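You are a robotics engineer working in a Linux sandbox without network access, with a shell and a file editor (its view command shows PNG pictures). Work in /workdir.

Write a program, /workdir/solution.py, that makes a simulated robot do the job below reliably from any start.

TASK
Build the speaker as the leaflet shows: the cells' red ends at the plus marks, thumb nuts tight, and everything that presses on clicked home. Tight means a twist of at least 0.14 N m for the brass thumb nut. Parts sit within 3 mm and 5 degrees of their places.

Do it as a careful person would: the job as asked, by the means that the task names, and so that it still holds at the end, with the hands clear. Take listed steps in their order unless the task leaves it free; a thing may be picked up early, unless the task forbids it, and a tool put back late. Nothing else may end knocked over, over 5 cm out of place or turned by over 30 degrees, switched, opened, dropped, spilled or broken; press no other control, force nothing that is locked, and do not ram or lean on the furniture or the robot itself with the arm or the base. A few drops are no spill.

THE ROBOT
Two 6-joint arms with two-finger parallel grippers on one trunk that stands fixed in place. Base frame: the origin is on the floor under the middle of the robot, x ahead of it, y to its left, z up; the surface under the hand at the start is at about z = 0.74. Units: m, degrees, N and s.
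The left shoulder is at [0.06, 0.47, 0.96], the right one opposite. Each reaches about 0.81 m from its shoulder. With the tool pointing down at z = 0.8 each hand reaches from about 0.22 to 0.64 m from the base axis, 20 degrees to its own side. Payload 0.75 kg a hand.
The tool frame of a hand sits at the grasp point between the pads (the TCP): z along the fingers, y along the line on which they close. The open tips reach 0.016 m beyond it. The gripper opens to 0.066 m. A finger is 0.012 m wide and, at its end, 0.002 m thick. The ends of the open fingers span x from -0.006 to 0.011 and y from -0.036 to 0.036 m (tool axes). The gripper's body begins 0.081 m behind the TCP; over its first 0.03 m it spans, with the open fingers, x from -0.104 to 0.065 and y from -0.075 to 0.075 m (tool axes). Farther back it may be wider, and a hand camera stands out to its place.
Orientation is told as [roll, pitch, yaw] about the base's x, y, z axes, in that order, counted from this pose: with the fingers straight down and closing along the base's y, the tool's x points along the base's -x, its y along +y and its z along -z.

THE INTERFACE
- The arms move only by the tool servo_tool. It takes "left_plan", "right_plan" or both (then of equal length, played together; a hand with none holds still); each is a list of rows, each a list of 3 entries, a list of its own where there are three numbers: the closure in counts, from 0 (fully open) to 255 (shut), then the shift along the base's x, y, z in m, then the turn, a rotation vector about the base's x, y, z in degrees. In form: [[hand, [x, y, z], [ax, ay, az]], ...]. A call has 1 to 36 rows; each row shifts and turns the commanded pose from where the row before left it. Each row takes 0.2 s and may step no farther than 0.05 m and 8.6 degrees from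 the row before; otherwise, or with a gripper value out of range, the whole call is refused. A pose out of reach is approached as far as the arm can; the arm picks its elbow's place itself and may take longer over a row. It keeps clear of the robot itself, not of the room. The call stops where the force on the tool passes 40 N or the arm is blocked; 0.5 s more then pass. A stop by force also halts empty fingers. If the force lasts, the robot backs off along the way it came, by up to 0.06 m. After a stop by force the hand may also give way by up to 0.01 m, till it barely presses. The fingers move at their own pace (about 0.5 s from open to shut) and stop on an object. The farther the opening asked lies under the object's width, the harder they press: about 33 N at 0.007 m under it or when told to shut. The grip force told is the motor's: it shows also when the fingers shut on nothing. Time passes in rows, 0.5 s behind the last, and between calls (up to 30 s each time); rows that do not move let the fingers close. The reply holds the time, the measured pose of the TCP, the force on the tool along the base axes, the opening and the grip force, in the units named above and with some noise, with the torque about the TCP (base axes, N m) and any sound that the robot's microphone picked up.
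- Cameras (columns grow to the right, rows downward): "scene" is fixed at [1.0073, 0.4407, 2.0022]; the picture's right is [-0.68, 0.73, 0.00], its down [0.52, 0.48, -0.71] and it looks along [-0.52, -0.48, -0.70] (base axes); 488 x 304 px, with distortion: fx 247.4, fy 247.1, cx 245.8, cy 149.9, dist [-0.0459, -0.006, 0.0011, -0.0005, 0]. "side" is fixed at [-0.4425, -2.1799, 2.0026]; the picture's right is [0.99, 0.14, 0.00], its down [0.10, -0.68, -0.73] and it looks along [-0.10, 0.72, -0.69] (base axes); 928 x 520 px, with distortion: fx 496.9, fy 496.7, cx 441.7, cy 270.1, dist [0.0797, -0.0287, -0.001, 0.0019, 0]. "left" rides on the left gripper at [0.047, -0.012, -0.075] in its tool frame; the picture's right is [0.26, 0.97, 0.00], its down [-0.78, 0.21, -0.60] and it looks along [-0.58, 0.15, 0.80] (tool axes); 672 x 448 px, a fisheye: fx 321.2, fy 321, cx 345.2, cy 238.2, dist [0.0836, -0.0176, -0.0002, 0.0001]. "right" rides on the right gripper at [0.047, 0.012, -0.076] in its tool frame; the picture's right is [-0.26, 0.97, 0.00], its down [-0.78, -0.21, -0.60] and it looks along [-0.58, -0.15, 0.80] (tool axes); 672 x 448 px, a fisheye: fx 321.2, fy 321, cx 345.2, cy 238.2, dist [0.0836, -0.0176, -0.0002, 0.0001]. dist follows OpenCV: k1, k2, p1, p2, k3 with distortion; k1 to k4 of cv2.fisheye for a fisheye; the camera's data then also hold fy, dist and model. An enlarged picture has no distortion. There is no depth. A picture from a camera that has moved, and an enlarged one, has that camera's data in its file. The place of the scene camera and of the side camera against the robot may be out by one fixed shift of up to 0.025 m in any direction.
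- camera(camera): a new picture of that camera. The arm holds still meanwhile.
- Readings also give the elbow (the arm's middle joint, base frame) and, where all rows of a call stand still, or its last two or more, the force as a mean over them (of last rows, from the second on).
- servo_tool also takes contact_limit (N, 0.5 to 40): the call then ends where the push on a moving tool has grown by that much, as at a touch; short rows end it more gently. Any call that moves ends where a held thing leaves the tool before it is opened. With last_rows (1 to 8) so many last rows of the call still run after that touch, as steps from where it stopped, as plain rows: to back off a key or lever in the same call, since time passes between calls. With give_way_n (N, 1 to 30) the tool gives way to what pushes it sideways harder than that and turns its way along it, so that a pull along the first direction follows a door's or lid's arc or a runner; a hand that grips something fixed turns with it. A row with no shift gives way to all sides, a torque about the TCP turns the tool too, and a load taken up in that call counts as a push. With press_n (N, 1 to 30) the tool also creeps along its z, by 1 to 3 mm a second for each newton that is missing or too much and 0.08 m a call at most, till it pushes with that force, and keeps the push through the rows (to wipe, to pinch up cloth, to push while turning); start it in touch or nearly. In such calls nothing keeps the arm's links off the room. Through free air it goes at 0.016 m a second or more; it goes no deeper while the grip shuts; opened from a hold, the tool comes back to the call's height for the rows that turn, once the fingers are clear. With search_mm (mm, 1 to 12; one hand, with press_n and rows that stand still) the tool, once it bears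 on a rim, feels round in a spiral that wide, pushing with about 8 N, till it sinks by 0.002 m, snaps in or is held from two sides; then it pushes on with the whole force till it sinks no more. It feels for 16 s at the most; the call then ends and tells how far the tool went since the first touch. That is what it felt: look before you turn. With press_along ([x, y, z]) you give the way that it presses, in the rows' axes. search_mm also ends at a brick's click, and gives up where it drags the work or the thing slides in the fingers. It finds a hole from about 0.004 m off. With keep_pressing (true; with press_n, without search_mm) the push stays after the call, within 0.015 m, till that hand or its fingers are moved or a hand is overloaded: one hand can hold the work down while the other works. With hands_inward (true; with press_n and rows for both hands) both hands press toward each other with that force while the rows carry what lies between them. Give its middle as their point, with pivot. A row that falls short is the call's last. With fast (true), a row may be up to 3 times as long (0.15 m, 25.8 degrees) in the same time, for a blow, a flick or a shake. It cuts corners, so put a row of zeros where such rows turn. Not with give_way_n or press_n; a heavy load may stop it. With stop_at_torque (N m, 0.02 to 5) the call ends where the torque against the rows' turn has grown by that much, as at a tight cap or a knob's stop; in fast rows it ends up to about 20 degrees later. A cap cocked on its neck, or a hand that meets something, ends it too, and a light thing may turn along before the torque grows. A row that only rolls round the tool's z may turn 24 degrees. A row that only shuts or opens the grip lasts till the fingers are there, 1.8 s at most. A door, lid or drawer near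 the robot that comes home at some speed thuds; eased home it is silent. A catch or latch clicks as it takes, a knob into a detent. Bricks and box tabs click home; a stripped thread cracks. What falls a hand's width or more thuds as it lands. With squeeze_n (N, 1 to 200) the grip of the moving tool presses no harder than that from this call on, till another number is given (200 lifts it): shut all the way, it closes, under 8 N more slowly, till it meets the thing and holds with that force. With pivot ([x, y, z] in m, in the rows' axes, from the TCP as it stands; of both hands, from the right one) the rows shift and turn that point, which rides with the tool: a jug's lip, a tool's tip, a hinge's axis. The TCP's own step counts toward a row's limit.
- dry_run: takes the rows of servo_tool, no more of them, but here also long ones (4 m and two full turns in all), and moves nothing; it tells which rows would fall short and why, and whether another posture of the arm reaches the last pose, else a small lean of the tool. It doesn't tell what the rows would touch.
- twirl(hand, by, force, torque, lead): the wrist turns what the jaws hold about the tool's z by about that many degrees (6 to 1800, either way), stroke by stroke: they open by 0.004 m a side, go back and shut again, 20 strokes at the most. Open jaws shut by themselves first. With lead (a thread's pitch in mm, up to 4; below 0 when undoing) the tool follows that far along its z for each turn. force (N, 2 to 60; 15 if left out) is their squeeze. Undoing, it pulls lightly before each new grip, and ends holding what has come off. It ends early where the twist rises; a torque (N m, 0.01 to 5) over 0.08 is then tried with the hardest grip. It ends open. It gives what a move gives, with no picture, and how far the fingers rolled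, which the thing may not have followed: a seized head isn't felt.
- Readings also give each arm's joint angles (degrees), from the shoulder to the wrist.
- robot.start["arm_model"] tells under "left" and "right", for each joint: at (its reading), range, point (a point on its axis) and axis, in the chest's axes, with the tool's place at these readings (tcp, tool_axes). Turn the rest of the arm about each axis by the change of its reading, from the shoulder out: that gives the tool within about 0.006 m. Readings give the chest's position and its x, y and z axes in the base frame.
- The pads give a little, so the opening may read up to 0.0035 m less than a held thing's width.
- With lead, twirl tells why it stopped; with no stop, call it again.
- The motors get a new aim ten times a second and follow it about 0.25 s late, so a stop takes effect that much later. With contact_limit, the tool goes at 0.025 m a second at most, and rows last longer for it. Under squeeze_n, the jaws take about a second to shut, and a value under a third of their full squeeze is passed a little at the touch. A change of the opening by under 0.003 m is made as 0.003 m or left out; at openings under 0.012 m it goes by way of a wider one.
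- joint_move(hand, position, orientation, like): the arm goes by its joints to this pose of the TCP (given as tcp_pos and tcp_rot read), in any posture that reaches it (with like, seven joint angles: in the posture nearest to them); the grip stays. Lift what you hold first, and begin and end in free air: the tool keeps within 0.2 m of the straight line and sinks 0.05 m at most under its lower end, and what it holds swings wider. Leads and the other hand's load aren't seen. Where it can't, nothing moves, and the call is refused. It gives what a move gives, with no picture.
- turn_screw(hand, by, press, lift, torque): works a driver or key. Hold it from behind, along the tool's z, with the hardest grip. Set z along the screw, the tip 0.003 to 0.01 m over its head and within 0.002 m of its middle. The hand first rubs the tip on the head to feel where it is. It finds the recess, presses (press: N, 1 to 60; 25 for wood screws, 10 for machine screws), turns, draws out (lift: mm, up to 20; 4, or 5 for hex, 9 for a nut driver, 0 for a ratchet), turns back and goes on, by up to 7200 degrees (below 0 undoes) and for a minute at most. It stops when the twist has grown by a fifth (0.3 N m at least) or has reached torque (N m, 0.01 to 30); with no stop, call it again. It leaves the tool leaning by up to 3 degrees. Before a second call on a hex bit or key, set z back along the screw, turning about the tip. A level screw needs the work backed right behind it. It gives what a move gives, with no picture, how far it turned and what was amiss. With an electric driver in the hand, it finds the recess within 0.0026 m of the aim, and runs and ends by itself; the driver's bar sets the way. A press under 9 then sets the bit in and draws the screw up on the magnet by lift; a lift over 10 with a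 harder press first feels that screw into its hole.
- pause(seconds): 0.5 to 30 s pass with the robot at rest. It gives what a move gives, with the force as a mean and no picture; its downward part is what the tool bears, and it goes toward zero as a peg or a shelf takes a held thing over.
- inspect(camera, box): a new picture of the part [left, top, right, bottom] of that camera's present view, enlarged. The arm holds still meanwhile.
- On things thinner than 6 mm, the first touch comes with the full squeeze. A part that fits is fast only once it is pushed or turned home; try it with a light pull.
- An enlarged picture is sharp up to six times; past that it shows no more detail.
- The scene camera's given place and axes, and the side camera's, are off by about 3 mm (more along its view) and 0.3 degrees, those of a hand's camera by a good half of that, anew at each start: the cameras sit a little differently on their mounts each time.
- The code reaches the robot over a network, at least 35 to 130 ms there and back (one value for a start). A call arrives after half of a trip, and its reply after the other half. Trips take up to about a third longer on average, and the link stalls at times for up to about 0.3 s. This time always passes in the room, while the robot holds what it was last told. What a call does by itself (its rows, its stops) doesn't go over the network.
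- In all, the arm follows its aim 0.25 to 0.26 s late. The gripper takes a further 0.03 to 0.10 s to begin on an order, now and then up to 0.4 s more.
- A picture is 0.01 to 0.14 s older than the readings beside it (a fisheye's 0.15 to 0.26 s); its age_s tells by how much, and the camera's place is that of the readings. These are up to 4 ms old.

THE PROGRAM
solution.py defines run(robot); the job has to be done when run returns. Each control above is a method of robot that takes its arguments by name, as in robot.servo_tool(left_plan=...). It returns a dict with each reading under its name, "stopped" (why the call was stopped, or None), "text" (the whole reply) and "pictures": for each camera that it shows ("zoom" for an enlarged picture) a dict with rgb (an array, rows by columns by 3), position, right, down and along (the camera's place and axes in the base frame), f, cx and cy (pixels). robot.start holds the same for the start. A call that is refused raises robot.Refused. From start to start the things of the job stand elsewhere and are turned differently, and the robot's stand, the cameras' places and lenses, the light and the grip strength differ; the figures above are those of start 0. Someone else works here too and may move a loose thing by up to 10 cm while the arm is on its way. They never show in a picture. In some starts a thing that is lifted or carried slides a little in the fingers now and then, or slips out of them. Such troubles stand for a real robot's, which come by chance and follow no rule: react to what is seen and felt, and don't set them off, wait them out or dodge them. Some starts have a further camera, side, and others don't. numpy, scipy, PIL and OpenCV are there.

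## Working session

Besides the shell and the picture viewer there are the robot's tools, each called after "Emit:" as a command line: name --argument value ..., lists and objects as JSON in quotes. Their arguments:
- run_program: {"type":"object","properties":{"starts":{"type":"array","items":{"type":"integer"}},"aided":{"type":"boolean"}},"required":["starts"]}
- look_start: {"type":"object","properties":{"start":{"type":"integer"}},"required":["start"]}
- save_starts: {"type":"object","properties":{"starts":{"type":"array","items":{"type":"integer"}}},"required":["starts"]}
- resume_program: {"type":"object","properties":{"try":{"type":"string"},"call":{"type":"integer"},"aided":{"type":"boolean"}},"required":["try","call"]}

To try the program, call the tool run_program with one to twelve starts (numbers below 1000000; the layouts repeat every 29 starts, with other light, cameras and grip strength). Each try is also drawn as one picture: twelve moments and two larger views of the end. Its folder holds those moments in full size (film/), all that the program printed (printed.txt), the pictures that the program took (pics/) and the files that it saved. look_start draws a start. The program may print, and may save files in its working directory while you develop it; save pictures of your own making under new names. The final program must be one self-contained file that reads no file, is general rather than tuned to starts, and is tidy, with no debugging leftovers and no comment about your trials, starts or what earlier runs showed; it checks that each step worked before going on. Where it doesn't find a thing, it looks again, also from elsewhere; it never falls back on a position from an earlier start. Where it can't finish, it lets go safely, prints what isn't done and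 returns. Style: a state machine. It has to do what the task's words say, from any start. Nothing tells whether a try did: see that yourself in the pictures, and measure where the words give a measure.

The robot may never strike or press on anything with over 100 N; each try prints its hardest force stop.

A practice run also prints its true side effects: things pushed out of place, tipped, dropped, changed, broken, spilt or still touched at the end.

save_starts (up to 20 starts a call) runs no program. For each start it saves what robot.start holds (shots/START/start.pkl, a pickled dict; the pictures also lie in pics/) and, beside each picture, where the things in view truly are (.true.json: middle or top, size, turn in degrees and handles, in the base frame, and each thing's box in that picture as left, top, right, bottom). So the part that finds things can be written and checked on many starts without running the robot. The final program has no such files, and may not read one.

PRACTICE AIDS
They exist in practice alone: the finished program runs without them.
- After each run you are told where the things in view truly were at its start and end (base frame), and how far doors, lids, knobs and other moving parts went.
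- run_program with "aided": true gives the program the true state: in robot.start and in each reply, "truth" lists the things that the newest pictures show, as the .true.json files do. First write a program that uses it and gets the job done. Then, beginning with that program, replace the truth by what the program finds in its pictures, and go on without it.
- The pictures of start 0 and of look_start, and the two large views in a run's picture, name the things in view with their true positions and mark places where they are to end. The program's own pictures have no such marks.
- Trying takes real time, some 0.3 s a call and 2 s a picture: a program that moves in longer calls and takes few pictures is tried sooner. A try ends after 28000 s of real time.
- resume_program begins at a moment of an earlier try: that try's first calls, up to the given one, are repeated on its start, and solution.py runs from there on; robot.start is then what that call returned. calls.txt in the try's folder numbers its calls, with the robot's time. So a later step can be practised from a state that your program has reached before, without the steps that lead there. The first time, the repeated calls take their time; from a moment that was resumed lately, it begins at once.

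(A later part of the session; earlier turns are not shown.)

```bash
cd /workdir; cat dev/harness.py dev/_stop.py dev/mkinject.py dev/guard.py dev/flow.sh dev/lg.sh dev/s.sh dev/vw.py dev/resume.py
```

```text
# ================= development harness (not part of the final program)
import pickle as _pk, io as _io, os as _os, time as _tm, traceback as _tb, base64 as _b64, zlib as _zl
np.set_printoptions(precision=2, suppress=True, linewidth=200)
_NAMED = {k: v for k, v in list(globals().items()) if isinstance(v, (Part, Shape))}
_NAMED.update({k + '.shape': v.shape for k, v in list(_NAMED.items()) if isinstance(v, Part)})
_NAMED.update({k + '.side_shape': v.side_shape for k, v in list(_NAMED.items()) if isinstance(v, Part) and v.topples})
_IDS = {id(v): k for k, v in _NAMED.items()}
class _H: calls = 0; robot = None; job = None; log = None; views = []; truth = {}; stop = None; pics = 0; t0 = _tm.time(); time = 0
class _P(_pk.Pickler):
    def persistent_id(self, o):
        if o is _H.robot and o is not None: return 'robot'
        return _IDS.get(id(o))
    def reducer_override(self, o):
        if isinstance(o, type) and o.__name__ in ('Job', 'Arm', 'Eye', 'Bench', 'Item', 'Step', 'Sighting', 'Shape'): return (_pk.loads, (_pk.dumps(None),)) if 0 else NotImplemented
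        return NotImplemented
def _flat(o, memo):
    if o is _H.robot and o is not None: return ('@', 'robot')
    if id(o) in _IDS: return ('@', _IDS[id(o)])
    if type(o).__name__ in ('Job', 'Arm', 'Eye', 'Bench', 'Item', 'Step', 'Sighting'):
        if id(o) not in memo:
            memo[id(o)] = None
            memo[id(o)] = (type(o).__name__, {k: _flat({a: b for a, b in v.items() if a not in ('pictures', 'truth')} if k == 'reply' else v, memo) for k, v in o.__dict__.items()})
        return ('#', id(o))
    if isinstance(o, dict): return ('d', [(_flat(k, memo), _flat(v, memo)) for k, v in o.items()])
    if isinstance(o, (list, tuple, set)): return (type(o).__name__[0], [_flat(v, memo) for v in o])
    return ('v', o)
def _unflat(data, robot):
    root, memo = data
    objs = {k: globals()[n].__new__(globals()[n]) for k, (n, _) in memo.items()}
    def u(x):
        t, v = x
        if t == '@': return robot if v == 'robot' else _NAMED[v]
        if t == '#': return objs[v]
        if t == 'd': return {u(a): u(b) for a, b in v}
        if t in 'lts': return {'l': list, 't': tuple, 's': set}[t](u(a) for a in v)
        return v
    for k, (_, d) in memo.items(): objs[k].__dict__.update({a: u(b) for a, b in d.items()})
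    return u(root)
def say(*a):
    if _H.log: print(*a, file=_H.log, flush=True)
def _pp(P): return '(%.1f %.1f %.1f | %.1f %.1f %.1f)' % (*(P[:3, 3] / MM), P[0, 2] / DEG, P[1, 2] / DEG, yaw_of(P) / DEG)
class _Robot:
    def __init__(self, r): self._r = r; self.start = r.start; self.Refused = r.Refused
    def __getattr__(self, name):
        f = getattr(self._r, name)
        def call(**kw):
            try: r = f(**kw)
            finally: _H.calls += 1
            _H.time = r.get('time', _H.time)
            if 'truth' in r: _H.truth = r['truth']
            if name in ('inspect', 'camera'): _H.pics += 1; return r
            side = kw.get('hand') or ('left' if 'left_plan' in kw else 'right')
            rows = kw.get(side + '_plan') or []
            extra = ' / '.join(l for l in r['text'].split('\n') if not l.startswith(('time', 'left_', 'right_', 'chest', 'truth', 'stops so far')) and 'joints allow' not in l)[:600]
            say('  %d t%.0f %s %s n%d d%s %s-> p%s F%s T%s o%.1f g%.0f %s' % (_H.calls, _H.time, name[:5], side[0], len(rows), np.round(np.sum([x[1] for x in rows], 0) / MM, 1) if rows else '',
                {k: v for k, v in kw.items() if 'plan' not in k and k != 'hand'} or '', np.round(np.array(r[side + '_tcp_pos']) / MM, 1), np.array(r[side + '_force']), np.array(r[side + '_torque']), r[side + '_opening'] / MM, r[side + '_grasp_force'], extra))
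            return r
        return call
_move0 = Arm.move
def _move(self, *goals, **k):
    r = _move0(self, *goals, **k)
    if _H.job and _H.job.state in ('insert', 'pick', 'push', 'screw', 'set_down'): say('      e', np.round(gap(self.pose, goals[-1])[3:] / MM, 1), 'q', np.round(self.joints / DEG, 2), 'sl', np.round(self.slack / DEG, 2))
    return r
Arm.move = _move
_look0 = Eye.look
def _look(self, points):
    v = _look0(self, points); v.rec = dict(n=len(_H.views), call=_H.calls, state=_H.job.state, side=self.arm.side, camera=v.camera, f=v.focal, c=v.centre, opening=self.arm.opening, tool=self.arm.pose, joints=self.arm.joints.copy(), fits=[], truth=_H.truth,
        jpg=cv2.imencode('.jpg', v.rgb[:, :, ::-1], [cv2.IMWRITE_JPEG_QUALITY, 95, cv2.IMWRITE_JPEG_SAMPLING_FACTOR, cv2.IMWRITE_JPEG_SAMPLING_FACTOR_444])[1])
    _H.views.append(v.rec); say(' view', v.rec['n'], self.arm.side, 'call', _H.calls, _pp(self.arm.pose)); return v
Eye.look = _look
def _rec(view, shape, seen, guess=None, tag='', others=()):
    if not hasattr(view, 'rec'): return
    names = lambda things: [(_IDS[id(s)], p) for s, p in things if id(s) in _IDS]
    view.rec['fits'].append(dict(shape=_IDS.get(id(shape)), pose=seen.pose.copy(), score=seen.score, guess=guess, others=names([*view.covers, *others])))
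    say('   %s %s s%.2f' % (tag, shape.name, seen.score), *(['a%.2f sh%.2f t%.2f' % (seen.agreement, seen.shown, seen.tone)] if isinstance(seen, Sighting) else []), _pp(seen.pose), '' if guess is None else 'd' + str(gap(seen.pose, guess) / np.repeat([DEG, MM], 3)))
_pin0, _dis0, _spot0 = pinpoint, discover, spot_parts
def pinpoint(view, shape, guess, spread, others=(), *a, **k):
    s = _pin0(view, shape, guess, spread, others, *a, **k); _rec(view, shape, s, guess, 'pin', others); return s
def discover(view, shape, *a, **k):
    f = _dis0(view, shape, *a, **k)
    for s in f[:2]: _rec(view, shape, s, None, 'dis')
    return f
def spot_parts(view, part, *a, **k):
    f = _spot0(view, part, *a, **k)
    for s in f: _rec(view, s.shape, s, None, 'spot' + ' lying' * bool(s.lying))
    return f
_cal0 = Eye.calibrate
def _cal(self):
    r = _cal0(self); say('   cal', self.arm.side, self.arm.errors / DEG, self.mount_turn / DEG, 'mount', (self.mount - self.given_mount)[:3, 3] / MM, [_pp(p) for p in r.values()][-2:]); return r
Eye.calibrate = _cal
_adv0 = Job.advance
def _adv(self):
    st = self.state; k = self.bench.steps.index(self.step) if self.step else -1
    memo = {}; _pk.dump((_flat(self, memo), memo), open('snap_%04d_%s.pkl' % (_H.calls, st), 'wb'))
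    say('STATE', st, 'call', _H.calls, 'step', k, self.step and self.step.part.name, self.arm.side, 't%.0f real%.0f' % (_H.time, _tm.time() - _H.t0))
    if _H.stop and _H.stop(self): self.state = 'finish'; return
    _adv0(self)
    if st in ('take_stock', 'search', 'survey'):
        say(' shell', _pp(self.bench.shell) if self.bench.shell is not None else None, 'edge', self.bench.table_edge, 'trays', [_pp(p) for p in self.bench.trays.values()])
        for i in self.bench.stock: say('  stock', i.part.name, '%.2f' % i.score, _pp(i.pose))
    if st == 'choose' and self.state == 'pick': say(' plan', self.arm.side, 'lean %.0f' % (np.arccos(min(1, -self.arm.grip[2, 2])) / DEG), 'spot', None if self.spot is None else _pp(self.spot))
Job.advance = _adv
_print0 = print
def print(*a, **k):
    if 'file' not in k: say('!!', *a)
    _print0(*a, **k)
RESUME = None
def run(robot):
    _H.log = open('log.txt', 'w'); _H.robot = robot = _Robot(robot)
    try:
        if RESUME:
            _H.calls = RESUME[0]; _H.job = job = _unflat(_pk.loads(_zl.decompress(_b64.b64decode(RESUME[1]))), robot)
            if 'patch_job' in globals(): patch_job(job)
        else: _H.job = job = Job(robot)
        job.run()
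    except Exception: print(_tb.format_exc()[-900:])
    finally: _pk.dump(_H.views, open('views.pkl', 'wb')); print('calls', _H.calls, 'pics', _H.pics, 'sim %.0f real %.0f' % (_H.time, _tm.time() - _H.t0))

_H.stop=lambda j: j.troubles>14
MOST_TRIES=7
_choose0=Job.choose
def _choose(self):
    for s in self.bench.steps:
        if not s.done and s.tries>=MOST_TRIES and self.bench.closed:
            s.done=True
            print('SKIPPED', s.part.name)
            continue
        if not s.done: break
    return _choose0(self)
Job.choose=_choose
def _goon(name):
    f=getattr(Job,name)
    def g(self):
        r=f(self)
        return 'choose' if r=='finish' and not self.arm.load else r
    setattr(Job,name,g)
for _n in ('push','screw','recover'): _goon(_n)
# mkinject.py "{start: {step: fraction}}" [noscrew]  -> dev/_inject.py : test of the recovery by opening the fingers on the way
import sys,pickle,numpy as np
plan=eval(sys.argv[1]); rows=[]
for s,p in plan.items():
    st=pickle.load(open(f'/workdir/shots/{s}/start.pkl','rb'))
    rows.append((s,[round(float(x),4) for x in (*st['left_tcp_pos'],*st['right_tcp_pos'],*st['pictures']['scene']['position'])],p))
open('/workdir/dev/_inject.py','w').write('''
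_DROPS=%r
_H.slip=None; _H.drops=None; _H.searches={}
_place1=Job.place
def _place(self):
    if _H.drops is None:
        st=self.robot.start; key=np.r_[st['left_tcp_pos'],st['right_tcp_pos'],st['pictures']['scene']['position']]
        d,s,p=min((np.abs(key-k).max(),s,p) for s,k,p in _DROPS); _H.drops=dict(p) if d<0.003 else {}; say('DROPS',s,d,_H.drops)
    _H.slip=_H.drops.pop(self.bench.steps.index(self.step),None)
    return _place1(self)
Job.place=_place
_send1=Arm.send
def _send(self,steps,rests,**o):
    if _H.slip is not None and len(steps)>2 and self.load:
        n=max(1,min(int(len(steps)*_H.slip),len(steps)-2,32)); _H.slip=None
        wide=int(np.clip(255*(1-(self.load.width+0.006)/OPEN_WIDTH),0,255))
        rows=[[255 if k<n else wide,s[3:].tolist(),(s[:3]/DEG).tolist()] for k,s in enumerate(list(steps[:n+2])+[np.zeros(6)])]
        self.take(self.robot.servo_tool(**{self.side+'_plan':rows})); _send1(self,[],3)
        self.reply['stopped']='TEST DROP'; return False
    return _send1(self,steps,rests,**o)
Arm.send=_send
_search1=Job.search
def _search(self):
    k=self.bench.steps.index(self.step); n=_H.searches[k]=_H.searches.get(k,0)+1
    if n>3: self.step.tries=99; return 'choose'
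    return _search1(self)
Job.search=_search
'''%rows+('''
def _screw(self):
    self.step.fast=True; return 'check'
Job.screw=_screw
''' if len(sys.argv)>2 else ''))


import faulthandler as _fh, sys as _sys
_run_inner = run
def run(robot):
    _fh.dump_traceback_later(LIMIT_S, exit=True, file=_sys.__stderr__)
    try: _run_inner(robot)
    finally: _fh.cancel_dump_traceback_later()
#!/bin/bash
for s in "$@"; do echo "== $s"; grep -E "^STATE|^!!" /workdir/runs/$s/log.txt | awk '/^!!/{printf " [%s]", substr($0,4,46); next} {if($6!=p){printf "\n %s:%s@%s", $6,$7,$4; p=$6}; printf " %s", $2}' | sed 's/ pick place insert press check choose$/ ok/; s/ pick place insert press check screw check choose$/ ok/' | grep -v "[0-9] ok$" | cut -c1-${W:-520}; done
#!/bin/bash
# lg.sh RUN FROM TO  : log between call numbers
awk -v a=$2 -v b=$3 '/^  [0-9]+ t/{c=$1} c>=a && c<=b' /workdir/runs/$1/log.txt | grep -v "^      e " | sed -E 's#(left|right) joints allow a turn about the tool.s z of: \[[^]]*\]( / )?##; s#stops so far: [0-9]+, the hardest at [0-9]+ N( / )?##; s/ servo / /; s/ +/ /g; s/\[ /[/g; s/ \]/]/g' | cut -c1-${4:-300}
#!/bin/bash
# s.sh RUN FROM TO : short log
/workdir/dev/lg.sh $1 $2 $3 ${4:-190} | grep -v "^ [0-9]* t[0-9]* [lr] n[0-9]* d[^s]*$"
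# vw.py RUN "idx list" size cols [nofit]
import sys,pickle,glob; sys.path.insert(0,'/workdir'); sys.path.insert(0,'/workdir/dev')
import numpy as np,cv2
from plot import grid
src=''.join(open(f).read() for f in sorted(glob.glob('/workdir/src/*.py')))+open('/workdir/dev/harness.py').read()
exec(compile(src,'sol','exec'))
def load(run): return pickle.load(open(glob.glob(f'/workdir/runs/{run}/views.pkl')[0],'rb'))
def view(r):
    v=View(dict(f=r['f'],cx=r['c'][0],cy=r['c'][1],rgb=cv2.imdecode(r['jpg'],1)[:,:,::-1]),r['camera'],[(fingers_shape(r['opening']),r['tool'])]); return v
def snap(run,pat): return _unflat(pickle.load(open(sorted(glob.glob(f'/workdir/runs/{run}/snap_{pat}.pkl'))[-1],'rb')),None)
def overlay(v,im,shape,pose,others=()):
    e,_=v.edges_of(shape,pose,others)
    if len(e):
        fin=max(2,.45*MM/v.pixel_size(carry(pose,shape.middle))); off,st,_=v.probe(pose,e,1.5*fin)
        for u,o,k in zip(v.project(carry(pose,e[:,:3])),off,st): cv2.circle(im,tuple(np.round(u*16).astype(int)),22,(0,255,0) if k>.3 and abs(o)<.7*fin else (0,0,255),-1,cv2.LINE_AA,4)
def base(v): return np.ascontiguousarray((255*(v.rgb[:,:,::-1]/255)**.75).astype(np.uint8))
def picture(r,size,fits=True,label=''):
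    v=view(r); im=base(v)
    for f in r['fits'] if fits else ():
        if f['shape']: overlay(v,im,_NAMED[f['shape']],f['pose'],[(_NAMED[n],p) for n,p in f['others']])
    k=size/max(im.shape[:2]); im=cv2.resize(im,None,fx=k,fy=k,interpolation=cv2.INTER_AREA if k<1 else cv2.INTER_CUBIC); cv2.putText(im,f"{label}{r['n']} {r['state']}",(3,14),0,.5,(0,255,255)); return im
if __name__=='__main__':
    ims=[]
    for run in sys.argv[1].split(','):
        V=load(run); ims+=[picture(V[i],int(sys.argv[3]),len(sys.argv)<6,run.split('start')[-1]+':') for i in eval(sys.argv[2]) if i<len(V)]
    grid(ims,int(sys.argv[4]))
__all__=[k for k in globals() if not k.startswith('__')]
# resume.py RUN CALL STATE -> writes dev/_res.py
import sys,glob,zlib,base64
f=glob.glob(f'/workdir/runs/{sys.argv[1]}/snap_{int(sys.argv[2]):04d}_{sys.argv[3]}.pkl')[0]
open('/workdir/dev/_res.py','w').write(f"\nRESUME=({int(sys.argv[2])},{base64.b64encode(zlib.compress(open(f,'rb').read()))!r})\n")
```

```bash
cd /workdir; W=420 dev/flow.sh 034_start77 034_start44 034_start46 034_start42 034_start59 034_start34 034_start62 034_start37
```

```text
== 034_start77

 -1:None@0 prepare survey take_stock shift_shell shift_shell settle_in choose
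 1:cell@128 pick place [place: the left arm was stopped: TEST DROP] recover search choose pick [pick: the left arm falls short of a pose] recover choose pick [pick: the left arm falls short of a pose] recover choose pick [pick: the left arm falls short of a pose] recover choose pick [pick: the left arm falls short of a pose] recover choose pick [pick: the left arm falls short of a pose] recover choose pick [pick: the
== 034_start44

 -1:None@0 prepare survey take_stock shift_shell shift_shell settle_in choose
 1:cell@136 pick [pick: the left arm was stopped: stopped in row] recover search choose pick place [place: the left arm was stopped: TEST DROP] recover check search choose pick [pick: the left arm falls short of a pose] recover choose pick [pick: the right arm falls short of a pose] recover choose pick [pick: the left arm falls short of a pose] recover choose pick [pick: the right arm falls short of a pose] recover c
== 034_start46

 -1:None@0 prepare survey take_stock shift_shell shift_shell settle_in choose
 1:cell@124 search choose ok
 4:thumb@250 pick place [place: the left arm was stopped: TEST DROP] recover check search choose ok
 6:thumb@363 pick set_down choose ok
 7:thumb@435 search choose pick [pick: the fingers came down on something] recover choose pick [pick: the fingers came down on something] recover choose pick [pick: the fingers came down on something] recover choose pick [pick: the fingers came down on something] recover choose pick [pick: the fingers came down on something] recover choose pick [pick: the fingers came down on something] recover choose [SKIPPED thumb 
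 12:tweeter@744 pick place [place: the right arm was stopped: TEST DROP] recover search choose ok
 13:tweeter@797 search choose pick search choose pick search choose pick search choose [SKIPPED tweeter]
 16:white@926 pick search choose pick place insert press check push check choose
 17:orange@981 pick place insert press check choose [The speaker is built.] [calls 1021 pics 190 sim 1396 real 2185]
== 034_start42

 -1:None@0 prepare survey take_stock shift_shell shift_shell settle_in choose
 2:amplifier@176 pick place [place: the left arm was stopped: TEST DROP] recover search choose search choose pick place [place: the amplifier board has left the finger] recover check search choose ok
 3:front@330 pick place insert press check choose ok
 5:thumb@432 pick place [place: the left arm was stopped: TEST DROP] recover search choose pick [pick: the fingers came down on something] recover choose pick [pick: the fingers came down on something] recover choose pick [pick: the fingers came down on something] recover choose pick [pick: the fingers came down on something] recover choose pick [pick: the fingers came down on something] recover choose pick [pick: th
 6:thumb@543 pick [pick: the fingers came down on something] recover choose pick [pick: the fingers came down on something] recover choose pick [pick: the fingers came down on something] recover choose pick [pick: the fingers came down on something] recover choose pick [pick: the fingers came down on something] recover choose pick [pick: the fingers came down on something] recover [Not done: thumb nut, thumb nut, dri
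== 034_start59

 -1:None@0 prepare survey take_stock shift_shell shift_shell settle_in choose
 0:cell@96 pick place [place: the left arm was stopped: TEST DROP] recover check search choose pick set_down choose pick place [place: the right arm falls short of a pose] recover place insert press check choose
 6:thumb@393 search choose pick set_down choose pick place [place: the right arm was stopped: TEST DROP] recover check search choose pick set_down choose ok
 7:thumb@515 search choose ok
 11:grille@674 pick place insert press check search choose search choose search choose search choose [SKIPPED grille]
 17:orange@1034 pick place [place: the right arm was stopped: TEST DROP] recover search choose pick place insert press check choose [The speaker is built.] [calls 1087 pics 226 sim 1502 real 2206]
== 034_start34

 -1:None@0 prepare survey take_stock shift_shell shift_shell settle_in choose
 3:front@220 pick place [place: the left arm was stopped: TEST DROP] recover search choose pick place insert [insert: the front panel does not go in] recover place [place: the seat of the front panel does not sh] recover place insert press check choose
 6:thumb@398 pick set_down choose ok
 7:thumb@471 search choose pick set_down choose ok
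 8:driver@542 pick place [place: the right arm was stopped: TEST DROP] recover search choose ok
 9:driver@602 search choose pick search choose pick set_down choose ok
 14:volume@854 pick place insert press check push check choose
 15:green@914 pick place [place: the right arm was stopped: TEST DROP] recover search choose pick choose pick set_down choose pick choose pick set_down [set_down: the right arm falls short of a pose] recover set_down [set_down: the right arm falls short of a pose] recover set_down [set_down: the right arm falls short of a pose] recover [Not done: green cap, white cap, orange cap] [calls 1022 pics 173 sim 1439 real 21
== 034_start62

 -1:None@0 prepare survey take_stock shift_shell shift_shell shift_shell shift_shell settle_in choose
 3:front@238 pick place [place: the left arm was stopped: TEST DROP] recover search choose pick search choose search choose search choose [Not done: front panel, thumb nut, thumb nut, t] [calls 364 pics 100 sim 729 real 947]
== 034_start37

 -1:None@0 prepare survey take_stock shift_shell shift_shell settle_in choose
 0:cell@105 pick place [place: the left arm was stopped: TEST DROP] recover search choose pick [pick: the fingers did not shut on the part] recover choose ok
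 5:thumb@328 pick search choose pick place [place: the left arm was stopped: stopped in ro] recover search choose ok
 6:thumb@390 pick set_down choose pick place insert [insert: the thumb nut does not go in] recover place insert press check screw check choose
 7:thumb@557 search choose pick set_down choose ok
 10:grille@712 pick place insert press check push check choose
 11:grille@770 pick place insert [insert: the grille does not go in] recover place insert press check choose
 12:tweeter@878 pick set_down choose pick place insert press check push check choose
 13:tweeter@961 pick place [place: the right arm was stopped: TEST DROP] recover check search choose pick [pick: the fingers did not shut on the part] recover choose pick choose pick [pick: the fingers came down on something] recover choose pick [pick: the fingers came down on something] recover choose pick [pick: the fingers came down on something] recover choose pick [pick: the fingers came down on something] recov
 14:volume@1081 pick place [place: the right arm was stopped: TEST DROP] recover search choose ok
 17:orange@1230 pick place insert press check choose [The speaker is built.] [calls 1289 pics 186 sim 1659 real 2677]
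```

```bash
cd /workdir; dev/s.sh 034_start59 700 745 230 | head -70
```

```text
 above [0.01 0.04 -0.11 0.09 0.4 -1.7]
 left 4.9 miss [-0.17 -0.1 -0.27 1.54 0.46 4.93]
STATE press call 706 step 11 grille right t979 real1297
 left 4.8
 left 4.8
 left 4.8
 left 4.7
 left 4.5
 left 4.2
STATE check call 715 step 11 grille right t993 real1335
 view 134 right call 716 (397.2 -45.6 852.3 | 0.5 -2.2 154.1)
 pin front panel s0.97 a0.97 sh1.04 t1.00 (377.6 -3.6 786.0 | 0.1 -0.2 -90.3) d[0.16 -0.08 -0.02 0.45 -0.33 0.06]
 pin grille s0.26 a0.32 sh1.00 t0.50 (377.1 -71.6 789.8 | -0.3 -0.5 -90.3) d[0.34 -0.39 -0. -0.11 -0.04 0.04]
 off seat [0.34 -0.39 -0. -0.11 -0.04 0.04]
 view 135 right call 718 (404.4 -54.7 895.1 | -0.4 -0.5 57.7)
 pin front panel s0.96 a0.96 sh1.11 t1.00 (377.5 -3.7 786.0 | 0.0 -0.3 -90.4) d[0.12 -0.09 -0.11 -0.04 -0.12 0.07]
 pin grille s0.24 a0.38 sh1.00 t0.33 (377.0 -72.4 791.8 | -0.3 -1.0 -90.4) d[0.65 -0.35 -0. -0.03 -0.68 2.14]
 off seat [0.65 -0.35 -0. -0.03 -0.68 2.14]
 view 136 right call 720 (386.5 -43.2 902.0 | -1.1 0.4 -132.2)
 pin front panel s0.91 a0.91 sh1.05 t1.00 (377.3 -3.8 786.6 | 0.0 -0.4 -90.4) d[0.06 -0.03 0.04 -0.22 -0.12 0.61]
 pin grille s0.27 a0.34 sh1.00 t0.50 (376.8 -72.1 790.6 | -0.5 -0.5 -90.4) d[0.1 -0.5 -0. -0.06 -0.27 0.41]
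 off seat [0.1 -0.5 -0. -0.06 -0.27 0.41]
 view 137 right call 722 (408.7 -75.2 902.3 | 0.6 -1.8 -152.3)
 pin front panel s0.91 a0.91 sh0.89 t1.00 (377.8 -3.8 786.1 | -0.0 -0.4 -90.4) d[0.06 -0.07 -0. 0.46 0.03 -0.56]
 pin grille s0.26 a0.33 sh1.00 t0.50 (377.3 -72.0 789.9 | -0.0 -0.8 -90.4) d[0.43 0.05 0. -0.08 -0.21 0.31]
 off seat [0.43 0.05 0. -0.08 -0.21 0.31]
 view 138 right call 724 (377.9 -21.3 960.7 | 4.6 8.3 65.9)
 pin front panel s0.89 a0.89 sh1.29 t1.00 (378.5 -3.8 785.8 | 0.0 -0.3 -90.3) d[-0.14 0.07 0.04 0.76 -0.02 -0.27]
STATE search call 724 step 11 grille right t1005 real1350
 view 139 right call 726 (398.1 -74.3 983.0 | 1.1 -0.0 -28.6)
 view 140 right call 728 (471.2 -322.6 949.6 | -0.4 0.5 -127.7)
 view 141 right call 730 (592.6 -321.2 943.9 | 4.0 2.6 41.6)
 view 142 right call 732 (552.8 -131.1 939.0 | 18.1 7.7 21.0)
 view 143 right call 734 (457.2 -99.1 949.1 | 0.4 -0.2 -78.4)
 spot grille s0.71 (377.5 -71.6 796.0 | 0.4 0.1 -0.0) 
 view 144 right call 736 (608.9 -329.4 942.5 | 8.4 4.9 35.9)
 view 145 right call 738 (375.5 -325.0 954.0 | 0.9 -0.0 -29.4)
 view 146 right call 740 (612.6 -490.6 941.0 | 3.6 2.6 47.6)
 view 147 right call 742 (451.6 -492.8 951.1 | 0.2 -0.0 -26.2)
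 view 148 right call 744 (678.1 -341.5 926.7 | 21.6 9.8 23.8)
```

```bash
cd /workdir; cat src/d_view.py src/e_eye.py
```

```text
# ---------------------------------------------------------------- pictures

TONES = {
    "red": lambda hue, sat, light: ((hue < 14) | (hue > 335)) & (sat > 0.33),
    "not red": lambda hue, sat, light: ~TONES["red"](hue, sat, light),
    "orange": lambda hue, sat, light: (hue > 12) & (hue < 42) & (sat > 0.5),
    "yellow": lambda hue, sat, light: (hue > 28) & (hue < 62) & (sat > 0.5),
    "green": lambda hue, sat, light: (hue > 85) & (hue < 175) & (sat > 0.22),
    "blue": lambda hue, sat, light: (hue > 192) & (hue < 245) & (sat > 0.36),
    "dark": lambda hue, sat, light: (light < 0.62) & ((sat < 0.4) | (light < 0.25)),
    "not dark": lambda hue, sat, light: light > 0.5,
    "grey": lambda hue, sat, light: (light > 0.2) & (sat < 0.33),
    "pale": lambda hue, sat, light: (light > 0.55) & (sat < 0.38),
}


class Sighting:
    """A shape's pose as fitted to a picture, with the share of its edges that show and that agree."""

    def __init__(self, pose, agreement=0.0, shown=0.0, tone=0.0, spread=np.full(6, np.inf)):
        self.pose, self.agreement, self.shown, self.tone, self.spread = pose, agreement, shown, tone, spread

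    @property
    def score(self):
        return self.agreement * min(1.0, self.tone + 0.3) * min(1.0, self.shown / 0.3)


class View:
    """An enlarged picture with its camera's pose and the things (shape, pose) that stand in the way."""

    def __init__(self, picture, camera, covers=()):
        self.camera, self.covers = camera, list(covers)
        self.focal, self.centre = picture["f"], np.array([picture["cx"], picture["cy"]])
        self.rgb = np.ascontiguousarray(picture["rgb"])
        self.image = cv2.GaussianBlur(255 * (self.rgb.astype(np.float32) / 255) ** 0.8, (0, 0), 1.0)
        self.size = np.array(self.rgb.shape[1::-1])
        rise = np.linalg.norm(self.image[:, 1:] - self.image[:, :-1], axis=2)
        self.faintest = max(1.5, 3.0 * float(np.median(rise)))
        self.masks = {}

    def project(self, points):
        local = (points - self.camera[:3, 3]) @ self.camera[:3, :3]
        return local[..., :2] / np.maximum(local[..., 2:], 1e-3) * self.focal + self.centre

    def pixel_size(self, point):
        return max((point - self.camera[:3, 3]) @ self.camera[:3, 2], 0.03) / self.focal

    def inside(self, pixels):
        return ((pixels > 4) & (pixels < self.size - 5)).all(-1)

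    def shows(self, points, others=()):
        seen = self.inside(self.project(points))
        for shape, pose in (*self.covers, *others):
            back = inverse(pose)
            seen[seen] = ~shape.hides(carry(back, self.camera[:3, 3]), carry(back, points[seen]))
        return seen

    def edges_of(self, shape, pose, others=()):
        """The shape's edge samples in plain sight, and their share of those that it does not hide itself (of 150,
        where it has more)."""
        eye = carry(inverse(pose), self.camera[:3, 3])
        edges = shape.edges(eye)
        edges = edges[~shape.hides(eye, edges[:, :3])]
        seen = self.shows(carry(pose, edges[:, :3]), others)
        return edges[seen], seen.sum() / np.clip(len(seen), 1, 150)

    def mask(self, tone):
        if tone not in self.masks:
            hue, sat, value = cv2.split(cv2.cvtColor(cv2.GaussianBlur(self.rgb, (0, 0), 1.5).astype(np.float32) / 255,
                                                     cv2.COLOR_RGB2HSV))
            self.masks[tone] = TONES[tone](hue, sat, value / np.percentile(value, 75))
        return self.masks[tone]

    def sample(self, field, pixels):
        index = np.clip(np.round(pixels), 0, self.size - 1).astype(int)
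        return field[index[..., 1], index[..., 0]]

    def tone_agreement(self, shape, pose, others=()):
        if not shape.spots:
            return 1.0
        points = carry(pose, [point for point, _ in shape.spots])
        seen = self.shows(points, (*others, (shape, pose)))
        hits = np.array([self.sample(self.mask(tone), pixel) for (_, tone), pixel in zip(shape.spots, self.project(points))])
        return hits[seen].mean() if seen.any() else 0.7

    def probe(self, pose, edges, span):
        """For each edge sample: how far across it the picture has an edge, how strong that is, and how the sample
        moves across with a nudge of the pose."""
        points = carry(pose, edges[:, :3])
        pixels = self.project(points)
        along = unit(self.project(points + 1e-4 * edges[:, 3:] @ pose[:3, :3].T) - pixels)
        across = along[:, ::-1] * (1, -1)
        steps = np.arange(-span - 1.5, span + 1.51, 0.5)
        profile = 0
        for aside in (-3, -1, 1, 3):
            grid = (pixels[:, None] + steps[:, None] * across[:, None] + aside * along[:, None]).astype(np.float32)
            profile += cv2.remap(self.image, grid[..., 0], grid[..., 1], cv2.INTER_LINEAR, borderMode=cv2.BORDER_REPLICATE) / 4
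        rise = np.linalg.norm(profile[:, 4:] - profile[:, :-4], axis=2)
        steps, middle = steps[3:-3], rise[:, 1:-1]
        peaks = (middle >= rise[:, :-2]) & (middle > rise[:, 2:]) & (middle > self.faintest)
        appeal = peaks * np.minimum(middle, 8 * self.faintest) * np.exp(-0.5 * (steps / (0.6 * span)) ** 2)
        best, rows = appeal.argmax(1), np.arange(len(edges))
        before, peak, after = (rise[rows, best + k] for k in range(3))
        offset = steps[best] + 0.25 * (before - after) / np.minimum(before - 2 * peak + after, -1e-6)
        strength = (appeal.max(1) > 0) * np.minimum(peak / (2.5 * self.faintest), 1) * self.inside(pixels)
        local = (points - self.camera[:3, 3]) @ self.camera[:3, :3]
        slope = self.focal / local[:, 2:] * np.c_[across, -(across * local[:, :2]).sum(1) / local[:, 2]] @ self.camera[:3, :3].T
        return np.where(strength > 0, offset, 0), strength, np.c_[np.cross(points - pose[:3, 3], slope), slope]

    def fit(self, shape, guess, leeway, reach=3 * MM, others=(), start=None):
        """Moves the shape till its edges lie on the picture's. leeway is how far (turns, shifts; or their
        covariance) it may plausibly be from the guess, reach how far off the edges are sought at first."""
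        prior = np.linalg.inv(np.diag(np.square(leeway)) if np.ndim(leeway) == 1 else leeway)
        pose = guess if start is None else start
        pixel = self.pixel_size(carry(pose, shape.middle))
        finest = max(2.0, 0.45 * MM / pixel)
        for k, span in enumerate(np.geomspace(np.clip(reach / pixel, finest, 40), finest, 9)):
            if k % 4 == 0:
                edges, shown = self.edges_of(shape, pose, others)
                if len(edges) < 8:
                    return Sighting(pose)
            offset, strength, jacobian = self.probe(pose, edges, span)
            step, astray = np.zeros(6), gap(guess, pose)
            noise = max(span / 3, 1.0) ** 2 * max(1.0, len(edges) / 40)
            for _ in range(4):
                weight = strength / (1 + ((offset - jacobian @ step) / (span / 2.5)) ** 2) ** 2 / noise
                information = jacobian.T @ (jacobian * weight[:, None]) + prior
                step = np.linalg.solve(information, jacobian.T @ (weight * offset) + prior @ astray)
            pose = nudge(pose, step)
        offset, strength, _ = self.probe(pose, edges, 1.5 * finest)
        agreement = np.mean(strength * (np.abs(offset) < 0.7 * finest))
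        return Sighting(pose, agreement, shown, self.tone_agreement(shape, pose, others),
                        np.sqrt(np.diag(np.linalg.inv(information))))

    def edge_field(self, blur):
        """How clearly edges run at each pixel, with the direction as a doubled angle."""
        image = cv2.GaussianBlur(self.image, (0, 0), max(0.5, blur / 3))
        gx, gy = cv2.Sobel(image, -1, 1, 0) / 8, cv2.Sobel(image, -1, 0, 1) / 8
        field = np.dstack([(gx * gx - gy * gy).sum(2), 2 * (gx * gy).sum(2)])
        field /= np.linalg.norm(field, axis=2, keepdims=True) + (2.5 * self.faintest / max(1, blur / 2)) ** 2
        return cv2.GaussianBlur(field, (0, 0), max(0.5, blur / 2))

    def seek(self, shape, around, extent, turns=(0.0,), pitch=2 * MM, count=5, others=()):
        """Likely poses of a shape within an extent (x, y) of a pose, turned about the vertical by one of the turns."""
        xs, ys = (np.arange(-half, half + 1e-9, pitch) for half in extent)
        places = (np.array(np.meshgrid(xs, ys, [0.0])).reshape(3, -1).T + around[:3, 3]).astype(np.float32)
        places = places[self.inside(self.project(places + around[:3, :3] @ shape.middle))]
        if not len(places):
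            return []
        rotations = [about_z(angle) @ around[:3, :3] for angle in turns]
        known = self.open_sky(others)
        tones = np.ones((len(rotations), len(places)), np.float32)
        if shape.spots:
            tones[:] = 0
            fields = {tone: np.where(known, self.mask(tone), np.float32(0.5)) for tone in {t for _, t in shape.spots}}
            for row, rotation in zip(tones, rotations):
                for point, tone in shape.spots:
                    row += self.sample(fields[tone], self.project(places + rotation @ point)) / len(shape.spots)
        floor = max(0.6 * tones.max(), np.sort(tones, axis=None)[-min(tones.size, 40000)])
        field = self.edge_field(pitch / self.pixel_size(places.mean(0))) * known[..., None]
        lines = np.vstack(shape.top_lines)
        lines = lines[np.linspace(0, len(lines) - 1, min(len(lines), 90)).astype(int)]
        ranked = []
        for row, rotation in zip(tones, rotations):
            kept = places[row >= floor]
            if len(kept):
                points = kept[:, None] + lines[:, :3] @ rotation.T * MM
                pixels = self.project(points)
                along = unit(self.project(points + lines[:, 3:] @ rotation.T * 1e-4) - pixels)
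                seen = self.sample(field, pixels)
                match = (seen[..., 0] * (along[..., 1] ** 2 - along[..., 0] ** 2) - seen[..., 1] * 2 * along.prod(-1)).mean(1)
                score = (match + 0.1) * row[row >= floor] ** 2
                ranked += [(score[k], frame(rotation, kept[k])) for k in np.argsort(-score)[:400]]
        chosen = []
        for _, pose in sorted(ranked, key=lambda entry: -entry[0])[:3000]:
            if all(np.abs(carry(pose, shape.corners) - carry(other, shape.corners)).max() > 3.5 * pitch for other in chosen):
                chosen.append(pose)
                if len(chosen) == count:
                    break
        return chosen

    def open_sky(self, others=()):
        """The pixels that no cover hides, without the picture's border."""
        known = np.zeros(self.rgb.shape[:2], np.uint8)
        known[2:-2, 2:-2] = 1
        for shape, pose in (*self.covers, *others):
            for points in shape.hulls:
                pixels = np.clip(self.project(carry(pose, points)), -2e4, 2e4).astype(np.int32)
                cv2.fillConvexPoly(known, cv2.convexHull(pixels), 0)
        return known > 0


# ---------------------------------------------------------------- looking

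def leeway(tilt, yaw, across, up):
    """Standard deviations, from degrees and mm."""
    return np.array([tilt * DEG, tilt * DEG, yaw * DEG, across * MM, across * MM, up * MM])


def covariance(shape, pose, spread, pivot=None):
    """The spread, which may be given for a pivot's place and axes, with no freedom to spin for a round shape."""
    to_world = np.eye(6)
    if pivot is not None:
        to_world = np.kron(np.eye(2), pivot[:3, :3])
        to_world[3:, :3] = skew(pivot[:3, 3] - pose[:3, 3]) @ pivot[:3, :3]
    matrix = to_world @ np.diag(np.square(spread)) @ to_world.T
    if shape.round_about is not None:
        axis = np.r_[pose[:3, shape.round_about], 0, 0, 0]
        matrix = np.linalg.inv(np.linalg.inv(matrix) + 1e8 * np.outer(axis, axis))
    return matrix


def around(point, half_x, half_y, half_z=0.0):
    return box_corners((-half_x, -half_y, -half_z), (half_x, half_y, half_z)) + point


def pinpoint(view, shape, guess, spread, others=(), pivot=None, good=0.85):
    """Fits a shape near a guess; where the fit is poor, it tries other depths and the likely places round about."""
    prior = covariance(shape, guess, spread, pivot)

    def better(start, reach):
        return max(best, view.fit(shape, guess, prior, reach, others, start), key=lambda seen: seen.score)

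    best = view.fit(shape, guess, prior, min(spread[3], 4 * MM), others)
    if best.score < good - 0.1:
        extent = 2.5 * spread[3]
        pitch = max(extent / 12, 0.6 * MM)
        count = 0 if shape.round_about == 2 else min(int(2.5 * spread[2] * shape.size[0] / (3 * pitch)), 6)
        turns = np.linspace(-2.5, 2.5, 2 * count + 1) * spread[2] * min(count, 1)
        for start in view.seek(shape, guess, (extent, extent), turns, pitch, 4, others):
            best = better(start, 2.5 * pitch)
    if 0.3 < best.score < good:
        ray = unit(view.camera[:3, 3] - (guess if pivot is None else pivot)[:3, 3])
        for start in [shift(*way * depth * spread[5]) @ best.pose for way in (ray, UP) for depth in (1.2, -1.2)]:
            best = better(start, 2 * MM)
        best = better(best.pose, 3 * MM)
    return best


def discover(view, shape, centre, extent, turns, count=4):
    """The best fits of a level shape anywhere in a region, seen by a camera whose own pose is known only roughly."""
    found = []
    for guess in view.seek(shape, frame(None, centre), extent, turns, 4 * MM, count):
        prior = covariance(shape, guess, leeway(3.5, 6, 12, 14))
        best = view.fit(shape, guess, prior, 9 * MM)
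        for step in np.array([(4, 0, 0), (-4, 0, 0), (0, 4, 0), (0, -4, 0), (0, 0, 12), (0, 0, -12)]) if len(found) < 2 else ():
            if best.score < 0.8:
                ray = unit(view.camera[:3, 3] - guess[:3, 3])
                start = nudge(guess, np.r_[step[:2] * DEG, 0, ray * step[2] * MM])
                best = max(best, view.fit(shape, guess, prior, 7 * MM, start=start), key=lambda seen: seen.score)
        found.append(best)
    return sorted(found, key=lambda seen: -seen.score)


class Eye:
    """An arm's camera. It learns its own mount and the arm's joint errors from what it sees."""

    def __init__(self, arm):
        self.arm = arm
        picture = arm.robot.start["pictures"][arm.side]
        self.lens = np.array([[picture["f"], 0, picture["cx"]], [0, picture["fy"], picture["cy"]], [0, 0, 1]])
        self.distortion = np.array(picture["dist"], float)
        self.size = np.array(picture["rgb"].shape[1::-1])
        self.given_mount = inverse(arm.forward(arm.joints)[0]) @ camera_pose(picture)
        self.mount = self.given_mount.copy()
        self.mount_turn = np.zeros(3)
        self.landmarks = []

    def look(self, points):
        """An enlarged picture that takes in these points."""
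        arm = self.arm
        local = carry(inverse(arm.pose @ self.mount), points)
        rays = local[:, :2] / np.maximum(local[:, 2:], 0.01)
        rays = np.clip(rays, (-1.25, -1.05), (1.25, 0.7))
        middle, half = (rays.max(0) + rays.min(0)) / 2, np.maximum(np.ptp(rays, axis=0) / 2, 0.16)
        sides = middle + half * np.array([(-1, 0), (1, 0), (0, -1), (0, 1)])
        pixels = cv2.fisheye.distortPoints(sides[None], self.lens, self.distortion)[0]
        low = np.clip(pixels.min(0), 0, self.size - 60)
        high = np.clip(pixels.max(0), low + 50, self.size)
        picture = arm.robot.inspect(camera=arm.side, box=[int(v) for v in (*low, *high)])["pictures"]["zoom"]
        arm.joints = arm.solve(camera_pose(picture) @ inverse(self.given_mount), arm.joints)
        held = [(arm.load.shape, arm.pose @ inverse(arm.grip))] if arm.load else []
        return View(picture, arm.pose @ self.mount, [(fingers_shape(arm.opening), arm.pose), *held])

    def lookout(self, target, distance, swing=0.0, lean=0.0):
        """A pose from which the camera has the target at about this distance, clear of the fingers."""
        arm, target = self.arm, np.asarray(target, float)
        poses = []
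        for extra in np.array([0, 5, -5, 10, -10, 15, 20, -20, 25, 30, 35, 40]) * DEG:
            for share in (1.0, 0.5, 0.0):
                pose = tool_pose((0, 0, 0), arm.bearing(target) + share * swing, lean + extra)
                sight = pose[:3, :3] @ turn((0, -6 * DEG, 0)) @ UP
                pose[:3, 3] = target - distance * sight - pose[:3, :3] @ self.mount[:3, 3]
                pose[2, 3] = max(pose[2, 3], TRAVEL_Z - 0.025)
                poses.append(pose)
        strain = arm.strain(np.array(poses))
        return arm.within_reach(poses[int(np.argmin(np.maximum(strain, 0.5)))])

    def learn_mount(self):
        """Finds the camera's true place on the hand from the open fingers, if need be against other backgrounds."""
        arm, shape = self.arm, fingers_shape(self.arm.opening)
        shape.blocks = []
        shifts = [shift(x * MM, y * MM, z * MM) for x in range(-4, 5, 2) for y in (-3, -1, 1, 3) for z in range(-6, 7, 3)]
        for least in (0.9, 0.9, 0.7):
            arm.send([], 2)
            view = self.look(carry(arm.pose, shape.corners))
            view.covers, tool = [], arm.pose
            seen = max((view.fit(shape, tool, leeway(0.02, 0.02, 2.5, 2.5), 2.5 * MM, start=tool @ start) for start in shifts),
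                       key=lambda seen: seen.agreement)
            if seen.agreement > least:
                self.mount[:3, 3] -= (inverse(tool) @ seen.pose)[:3, 3]
                return
            arm.travel(shift(-0.03, np.sign(arm.shoulder[1]) * 0.03) @ tool)

    def note(self, name, seen, level, round_shape=False):
        """Keeps the sighting of a level thing that stands still at a known height, to calibrate by."""
        noise = np.hypot(seen.spread, leeway(0.2, 0.15, 0.6, 0.6))
        noise[2] = np.inf if round_shape else noise[2]
        self.landmarks.append((name, self.arm.joints, inverse(self.arm.pose @ self.mount) @ seen.pose, level, noise))

    def calibrate(self):
        """Fits the joint errors and the mount's turn to all landmarks; gives where these now are."""
        arm = self.arm
        names = list(dict.fromkeys(mark[0] for mark in self.landmarks))
        unturned = frame(turn(-self.mount_turn) @ self.mount[:3, :3], self.mount[:3, 3])
        expected = np.r_[np.full(6, 2.0), np.full(3, 3.0), np.full(3, 0.25)] * DEG

        def sightings(values):
            mount = nudge(unturned, np.r_[values[9:], 0, 0, 0])
            return [arm.forward(joints + arm.amiss(joints, values[:9]))[0] @ mount @ local for _, joints, local, _, _ in self.landmarks]

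        def places(poses):
            found = {}
            for name in names:
                own = [(pose, mark[3]) for pose, mark in zip(poses, self.landmarks) if mark[0] == name]
                yaw = np.angle(sum(np.exp(1j * yaw_of(pose)) for pose, _ in own))
                found[name] = frame(about_z(yaw), (*np.mean([pose[:2, 3] for pose, _ in own], axis=0), own[0][1]))
            return found

        def residuals(values):
            values = np.r_[arm.errors[0], values[1:]]
            poses = sightings(values)
            found = places(poses)
            misfits = np.concatenate([gap(pose, found[mark[0]]) / mark[4] for pose, mark in zip(poses, self.landmarks)])
            return np.r_[misfits / (1 + (misfits / 3) ** 2) ** 0.25, values / expected]

        values = least_squares(residuals, np.r_[arm.errors, self.mount_turn], x_scale=DEG, max_nfev=8).x
        values[0] = arm.errors[0]
        arm.errors, self.mount_turn = values[:9], values[9:]
        self.mount = nudge(unturned, np.r_[self.mount_turn, 0, 0, 0])
        return places(sightings(values))
```

```bash
cd /workdir; dev/lg.sh 034_start59 692 716 200; timeout 100 python3 dev/vw.py 034_start59 "[132,133,134,135,136,137]" 480 3
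```

```text
 692 t965 r n3 d[-21.1 -22.5 36.5] -> p[382.4 -65.4 873.8] F[10.5 11.8 -2.3] T[-0.25 0.05 0.03] o58.0 g33 
 693 t966 r n5 d[-4.5 -1.3 -54.3] -> p[377.9 -67.6 834.] F[1.4 1.4 3.] T[-0.21 0.18 0.01] o58.0 g33 
 view 133 right call 694 (377.9 -71.7 831.9 | 0.5 0.8 63.0)
 pin grille s0.99 a0.99 sh0.93 t1.00 (375.6 -74.6 813.3 | -0.2 -0.7 49.6) d[0.16 0.01 0. 0.02 0.04 -0.04]
 pin front panel s0.95 a0.95 sh0.65 t1.00 (377.1 -3.3 785.9 | 0.2 -0.0 -90.3) d[-0.16 0.22 0.03 -0.4 0.52 0.29]
STATE insert call 694 step 11 grille right t966 real1268
 695 t968 r n2 d[3.1 4. -7.5] -> p[379. -65.5 823.5] F[-7.8 -9.8 1.] T[0.27 -0.18 -0.06] o58.0 g33 
 696 t969 r n2 d[0.6 1.8 1.8] -> p[378.8 -64.1 824.2] F[-7.8 -7.9 1.5] T[-0.08 0.15 -0.04] o58.0 g33 
 above [-0.15 0.26 0.1 -0.48 -0.08 -1.08]
 697 t970 r n2 d[-0.3 -2.9 -8.3] -> p[381.3 -63.1 822.] F[0.7 0.1 6.9] T[-0.28 0.31 -0.03] o58.0 g33 
 698 t971 r n2 d[-2.7 -0.5 -2.9] -> p[381.3 -63.1 821.8] F[1.2 0.2 8.4] T[-0.32 0.32 0.05] o58.0 g33 
 left 11.2 miss [0.27 -0.42 0.02 2.08 1.12 11.18]
 699 t972 r n3 d[6.9 5.5 21.4] -> p[381.2 -62.9 823.7] F[-0.8 -1.7 -4.8] T[0.21 -0.26 -0.01] o58.0 g33 
 700 t973 r n2 d[-2.8 -2.6 -11.8] -> p[380.7 -62.9 823.6] F[-6.7 -9. 1.1] T[0.11 -0.25 -0.02] o58.0 g33 
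 above [0.01 0.04 -0.11 0.09 0.4 -1.7]
 701 t974 r n2 d[-0.4 -1.7 -5.] -> p[381.5 -62.6 822.2] F[1.4 0.7 3.8] T[-0.16 0.28 0.] o58.0 g33 
 702 t975 r n2 d[-1.2 -0.5 -2.9] -> p[381.5 -62.9 820.9] F[-3.9 -5.4 4.6] T[0. -0.27 0.1] o58.0 g33 
 703 t976 r n2 d[-0.6 0.5 -2.1] -> p[382.1 -62.5 820.2] F[-6.3 -8.5 6.6] T[0.15 -0.01 0.05] o58.0 g33 
 704 t977 r n2 d[-1.2 -0.6 -3.] -> p[382.1 -62.6 819.1] F[2.2 0.7 7.8] T[-0.33 0.32 0.05] o58.0 g33 
 705 t978 r n2 d[-1.6 -0.6 -3.] -> p[380.8 -63.7 815.5] F[-5.8 -7.1 6.1] T[0.3 -0.26 0.01] o58.0 g33 
 706 t979 r n2 d[1.1 -0.7 -3.2] -> p[380.9 -63.6 815.5] F[-4.6 -6.5 12.6] T[-0.33 0.21 -0.02] o57.8 g33 
 left 4.9 miss [-0.17 -0.1 -0.27 1.54 0.46 4.93]
STATE press call 706 step 11 grille right t979 real1297
 707 t980 r n3 d[-2. -3.6 -4.1] -> p[380.9 -63.6 815.4] F[-2.5 -2.8 14.6] T[0.13 -0.07 0.01] o57.8 g33 
 left 4.8
 708 t982 r n4 d[-1.6 -2.3 -5.4] -> p[380.8 -63.5 815.3] F[2.6 2. 19.1] T[-0.23 0.21 0.01] o57.8 g32 
 left 4.8
 709 t983 r n4 d[-1.8 -2.2 -5.4] -> p[380.7 -63.4 815.2] F[-4.8 -6.1 20.4] T[0.26 -0.15 0.01] o58.0 g32 
 left 4.8
 710 t985 r n3 d[-1.7 -2.1 -5.3] -> p[380.6 -63.3 815.1] F[-5.8 -7.1 24.9] T[0.25 -0.15 0.] o58.0 g33 
 left 4.7
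 711 t986 r n3 d[-1.7 -2.1 -5.3] -> p[380.5 -63.1 814.8] F[-5.3 -6.7 29.1] T[0.16 -0.1 0.01] o58.0 g33 
 left 4.5
 712 t987 r n4 d[-1.9 -2.1 -5.4] -> p[380.3 -63.1 814.5] F[4.5 5. 34.5] T[-0.35 0.31 0.07] o58.0 g33 
 left 4.2
 713 t990 r n10 d[11.9 16.7 39.6] -> p[380.1 -63. 814.9] F[-3.4 -3.8 5.5] T[0.04 -0.22 0.05] o58.0 g32 
 714 t991 r n3 d[0. 0. 0.] -> p[380.2 -62.8 813.9] F[1.8 2.2 2.] T[-0.25 0.17 0.05] o65.9 g0 
 715 t993 r n7 d[19.1 22. 40.6] -> p[396.6 -41.5 853.8] F[-9.3 -13. 0.5] T[0.18 -0.27 0.] o65.9 g0 
STATE check call 715 step 11 grille right t993 real1335
 view 134 right call 716 (397.2 -45.6 852.3 | 0.5 -2.2 154.1)
 pin front panel s0.97 a0.97 sh1.04 t1.00 (377.6 -3.6 786.0 | 0.1 -0.2 -90.3) d[0.16 -0.08 -0.02 0.45 -0.33 0.06]
 pin grille s0.26 a0.32 sh1.00 t0.50 (377.1 -71.6 789.8 | -0.3 -0.5 -90.3) d[0.34 -0.39 -0. -0.11 -0.04 0.04]
 off seat [0.34 -0.39 -0. -0.11 -0.04 0.04]
```

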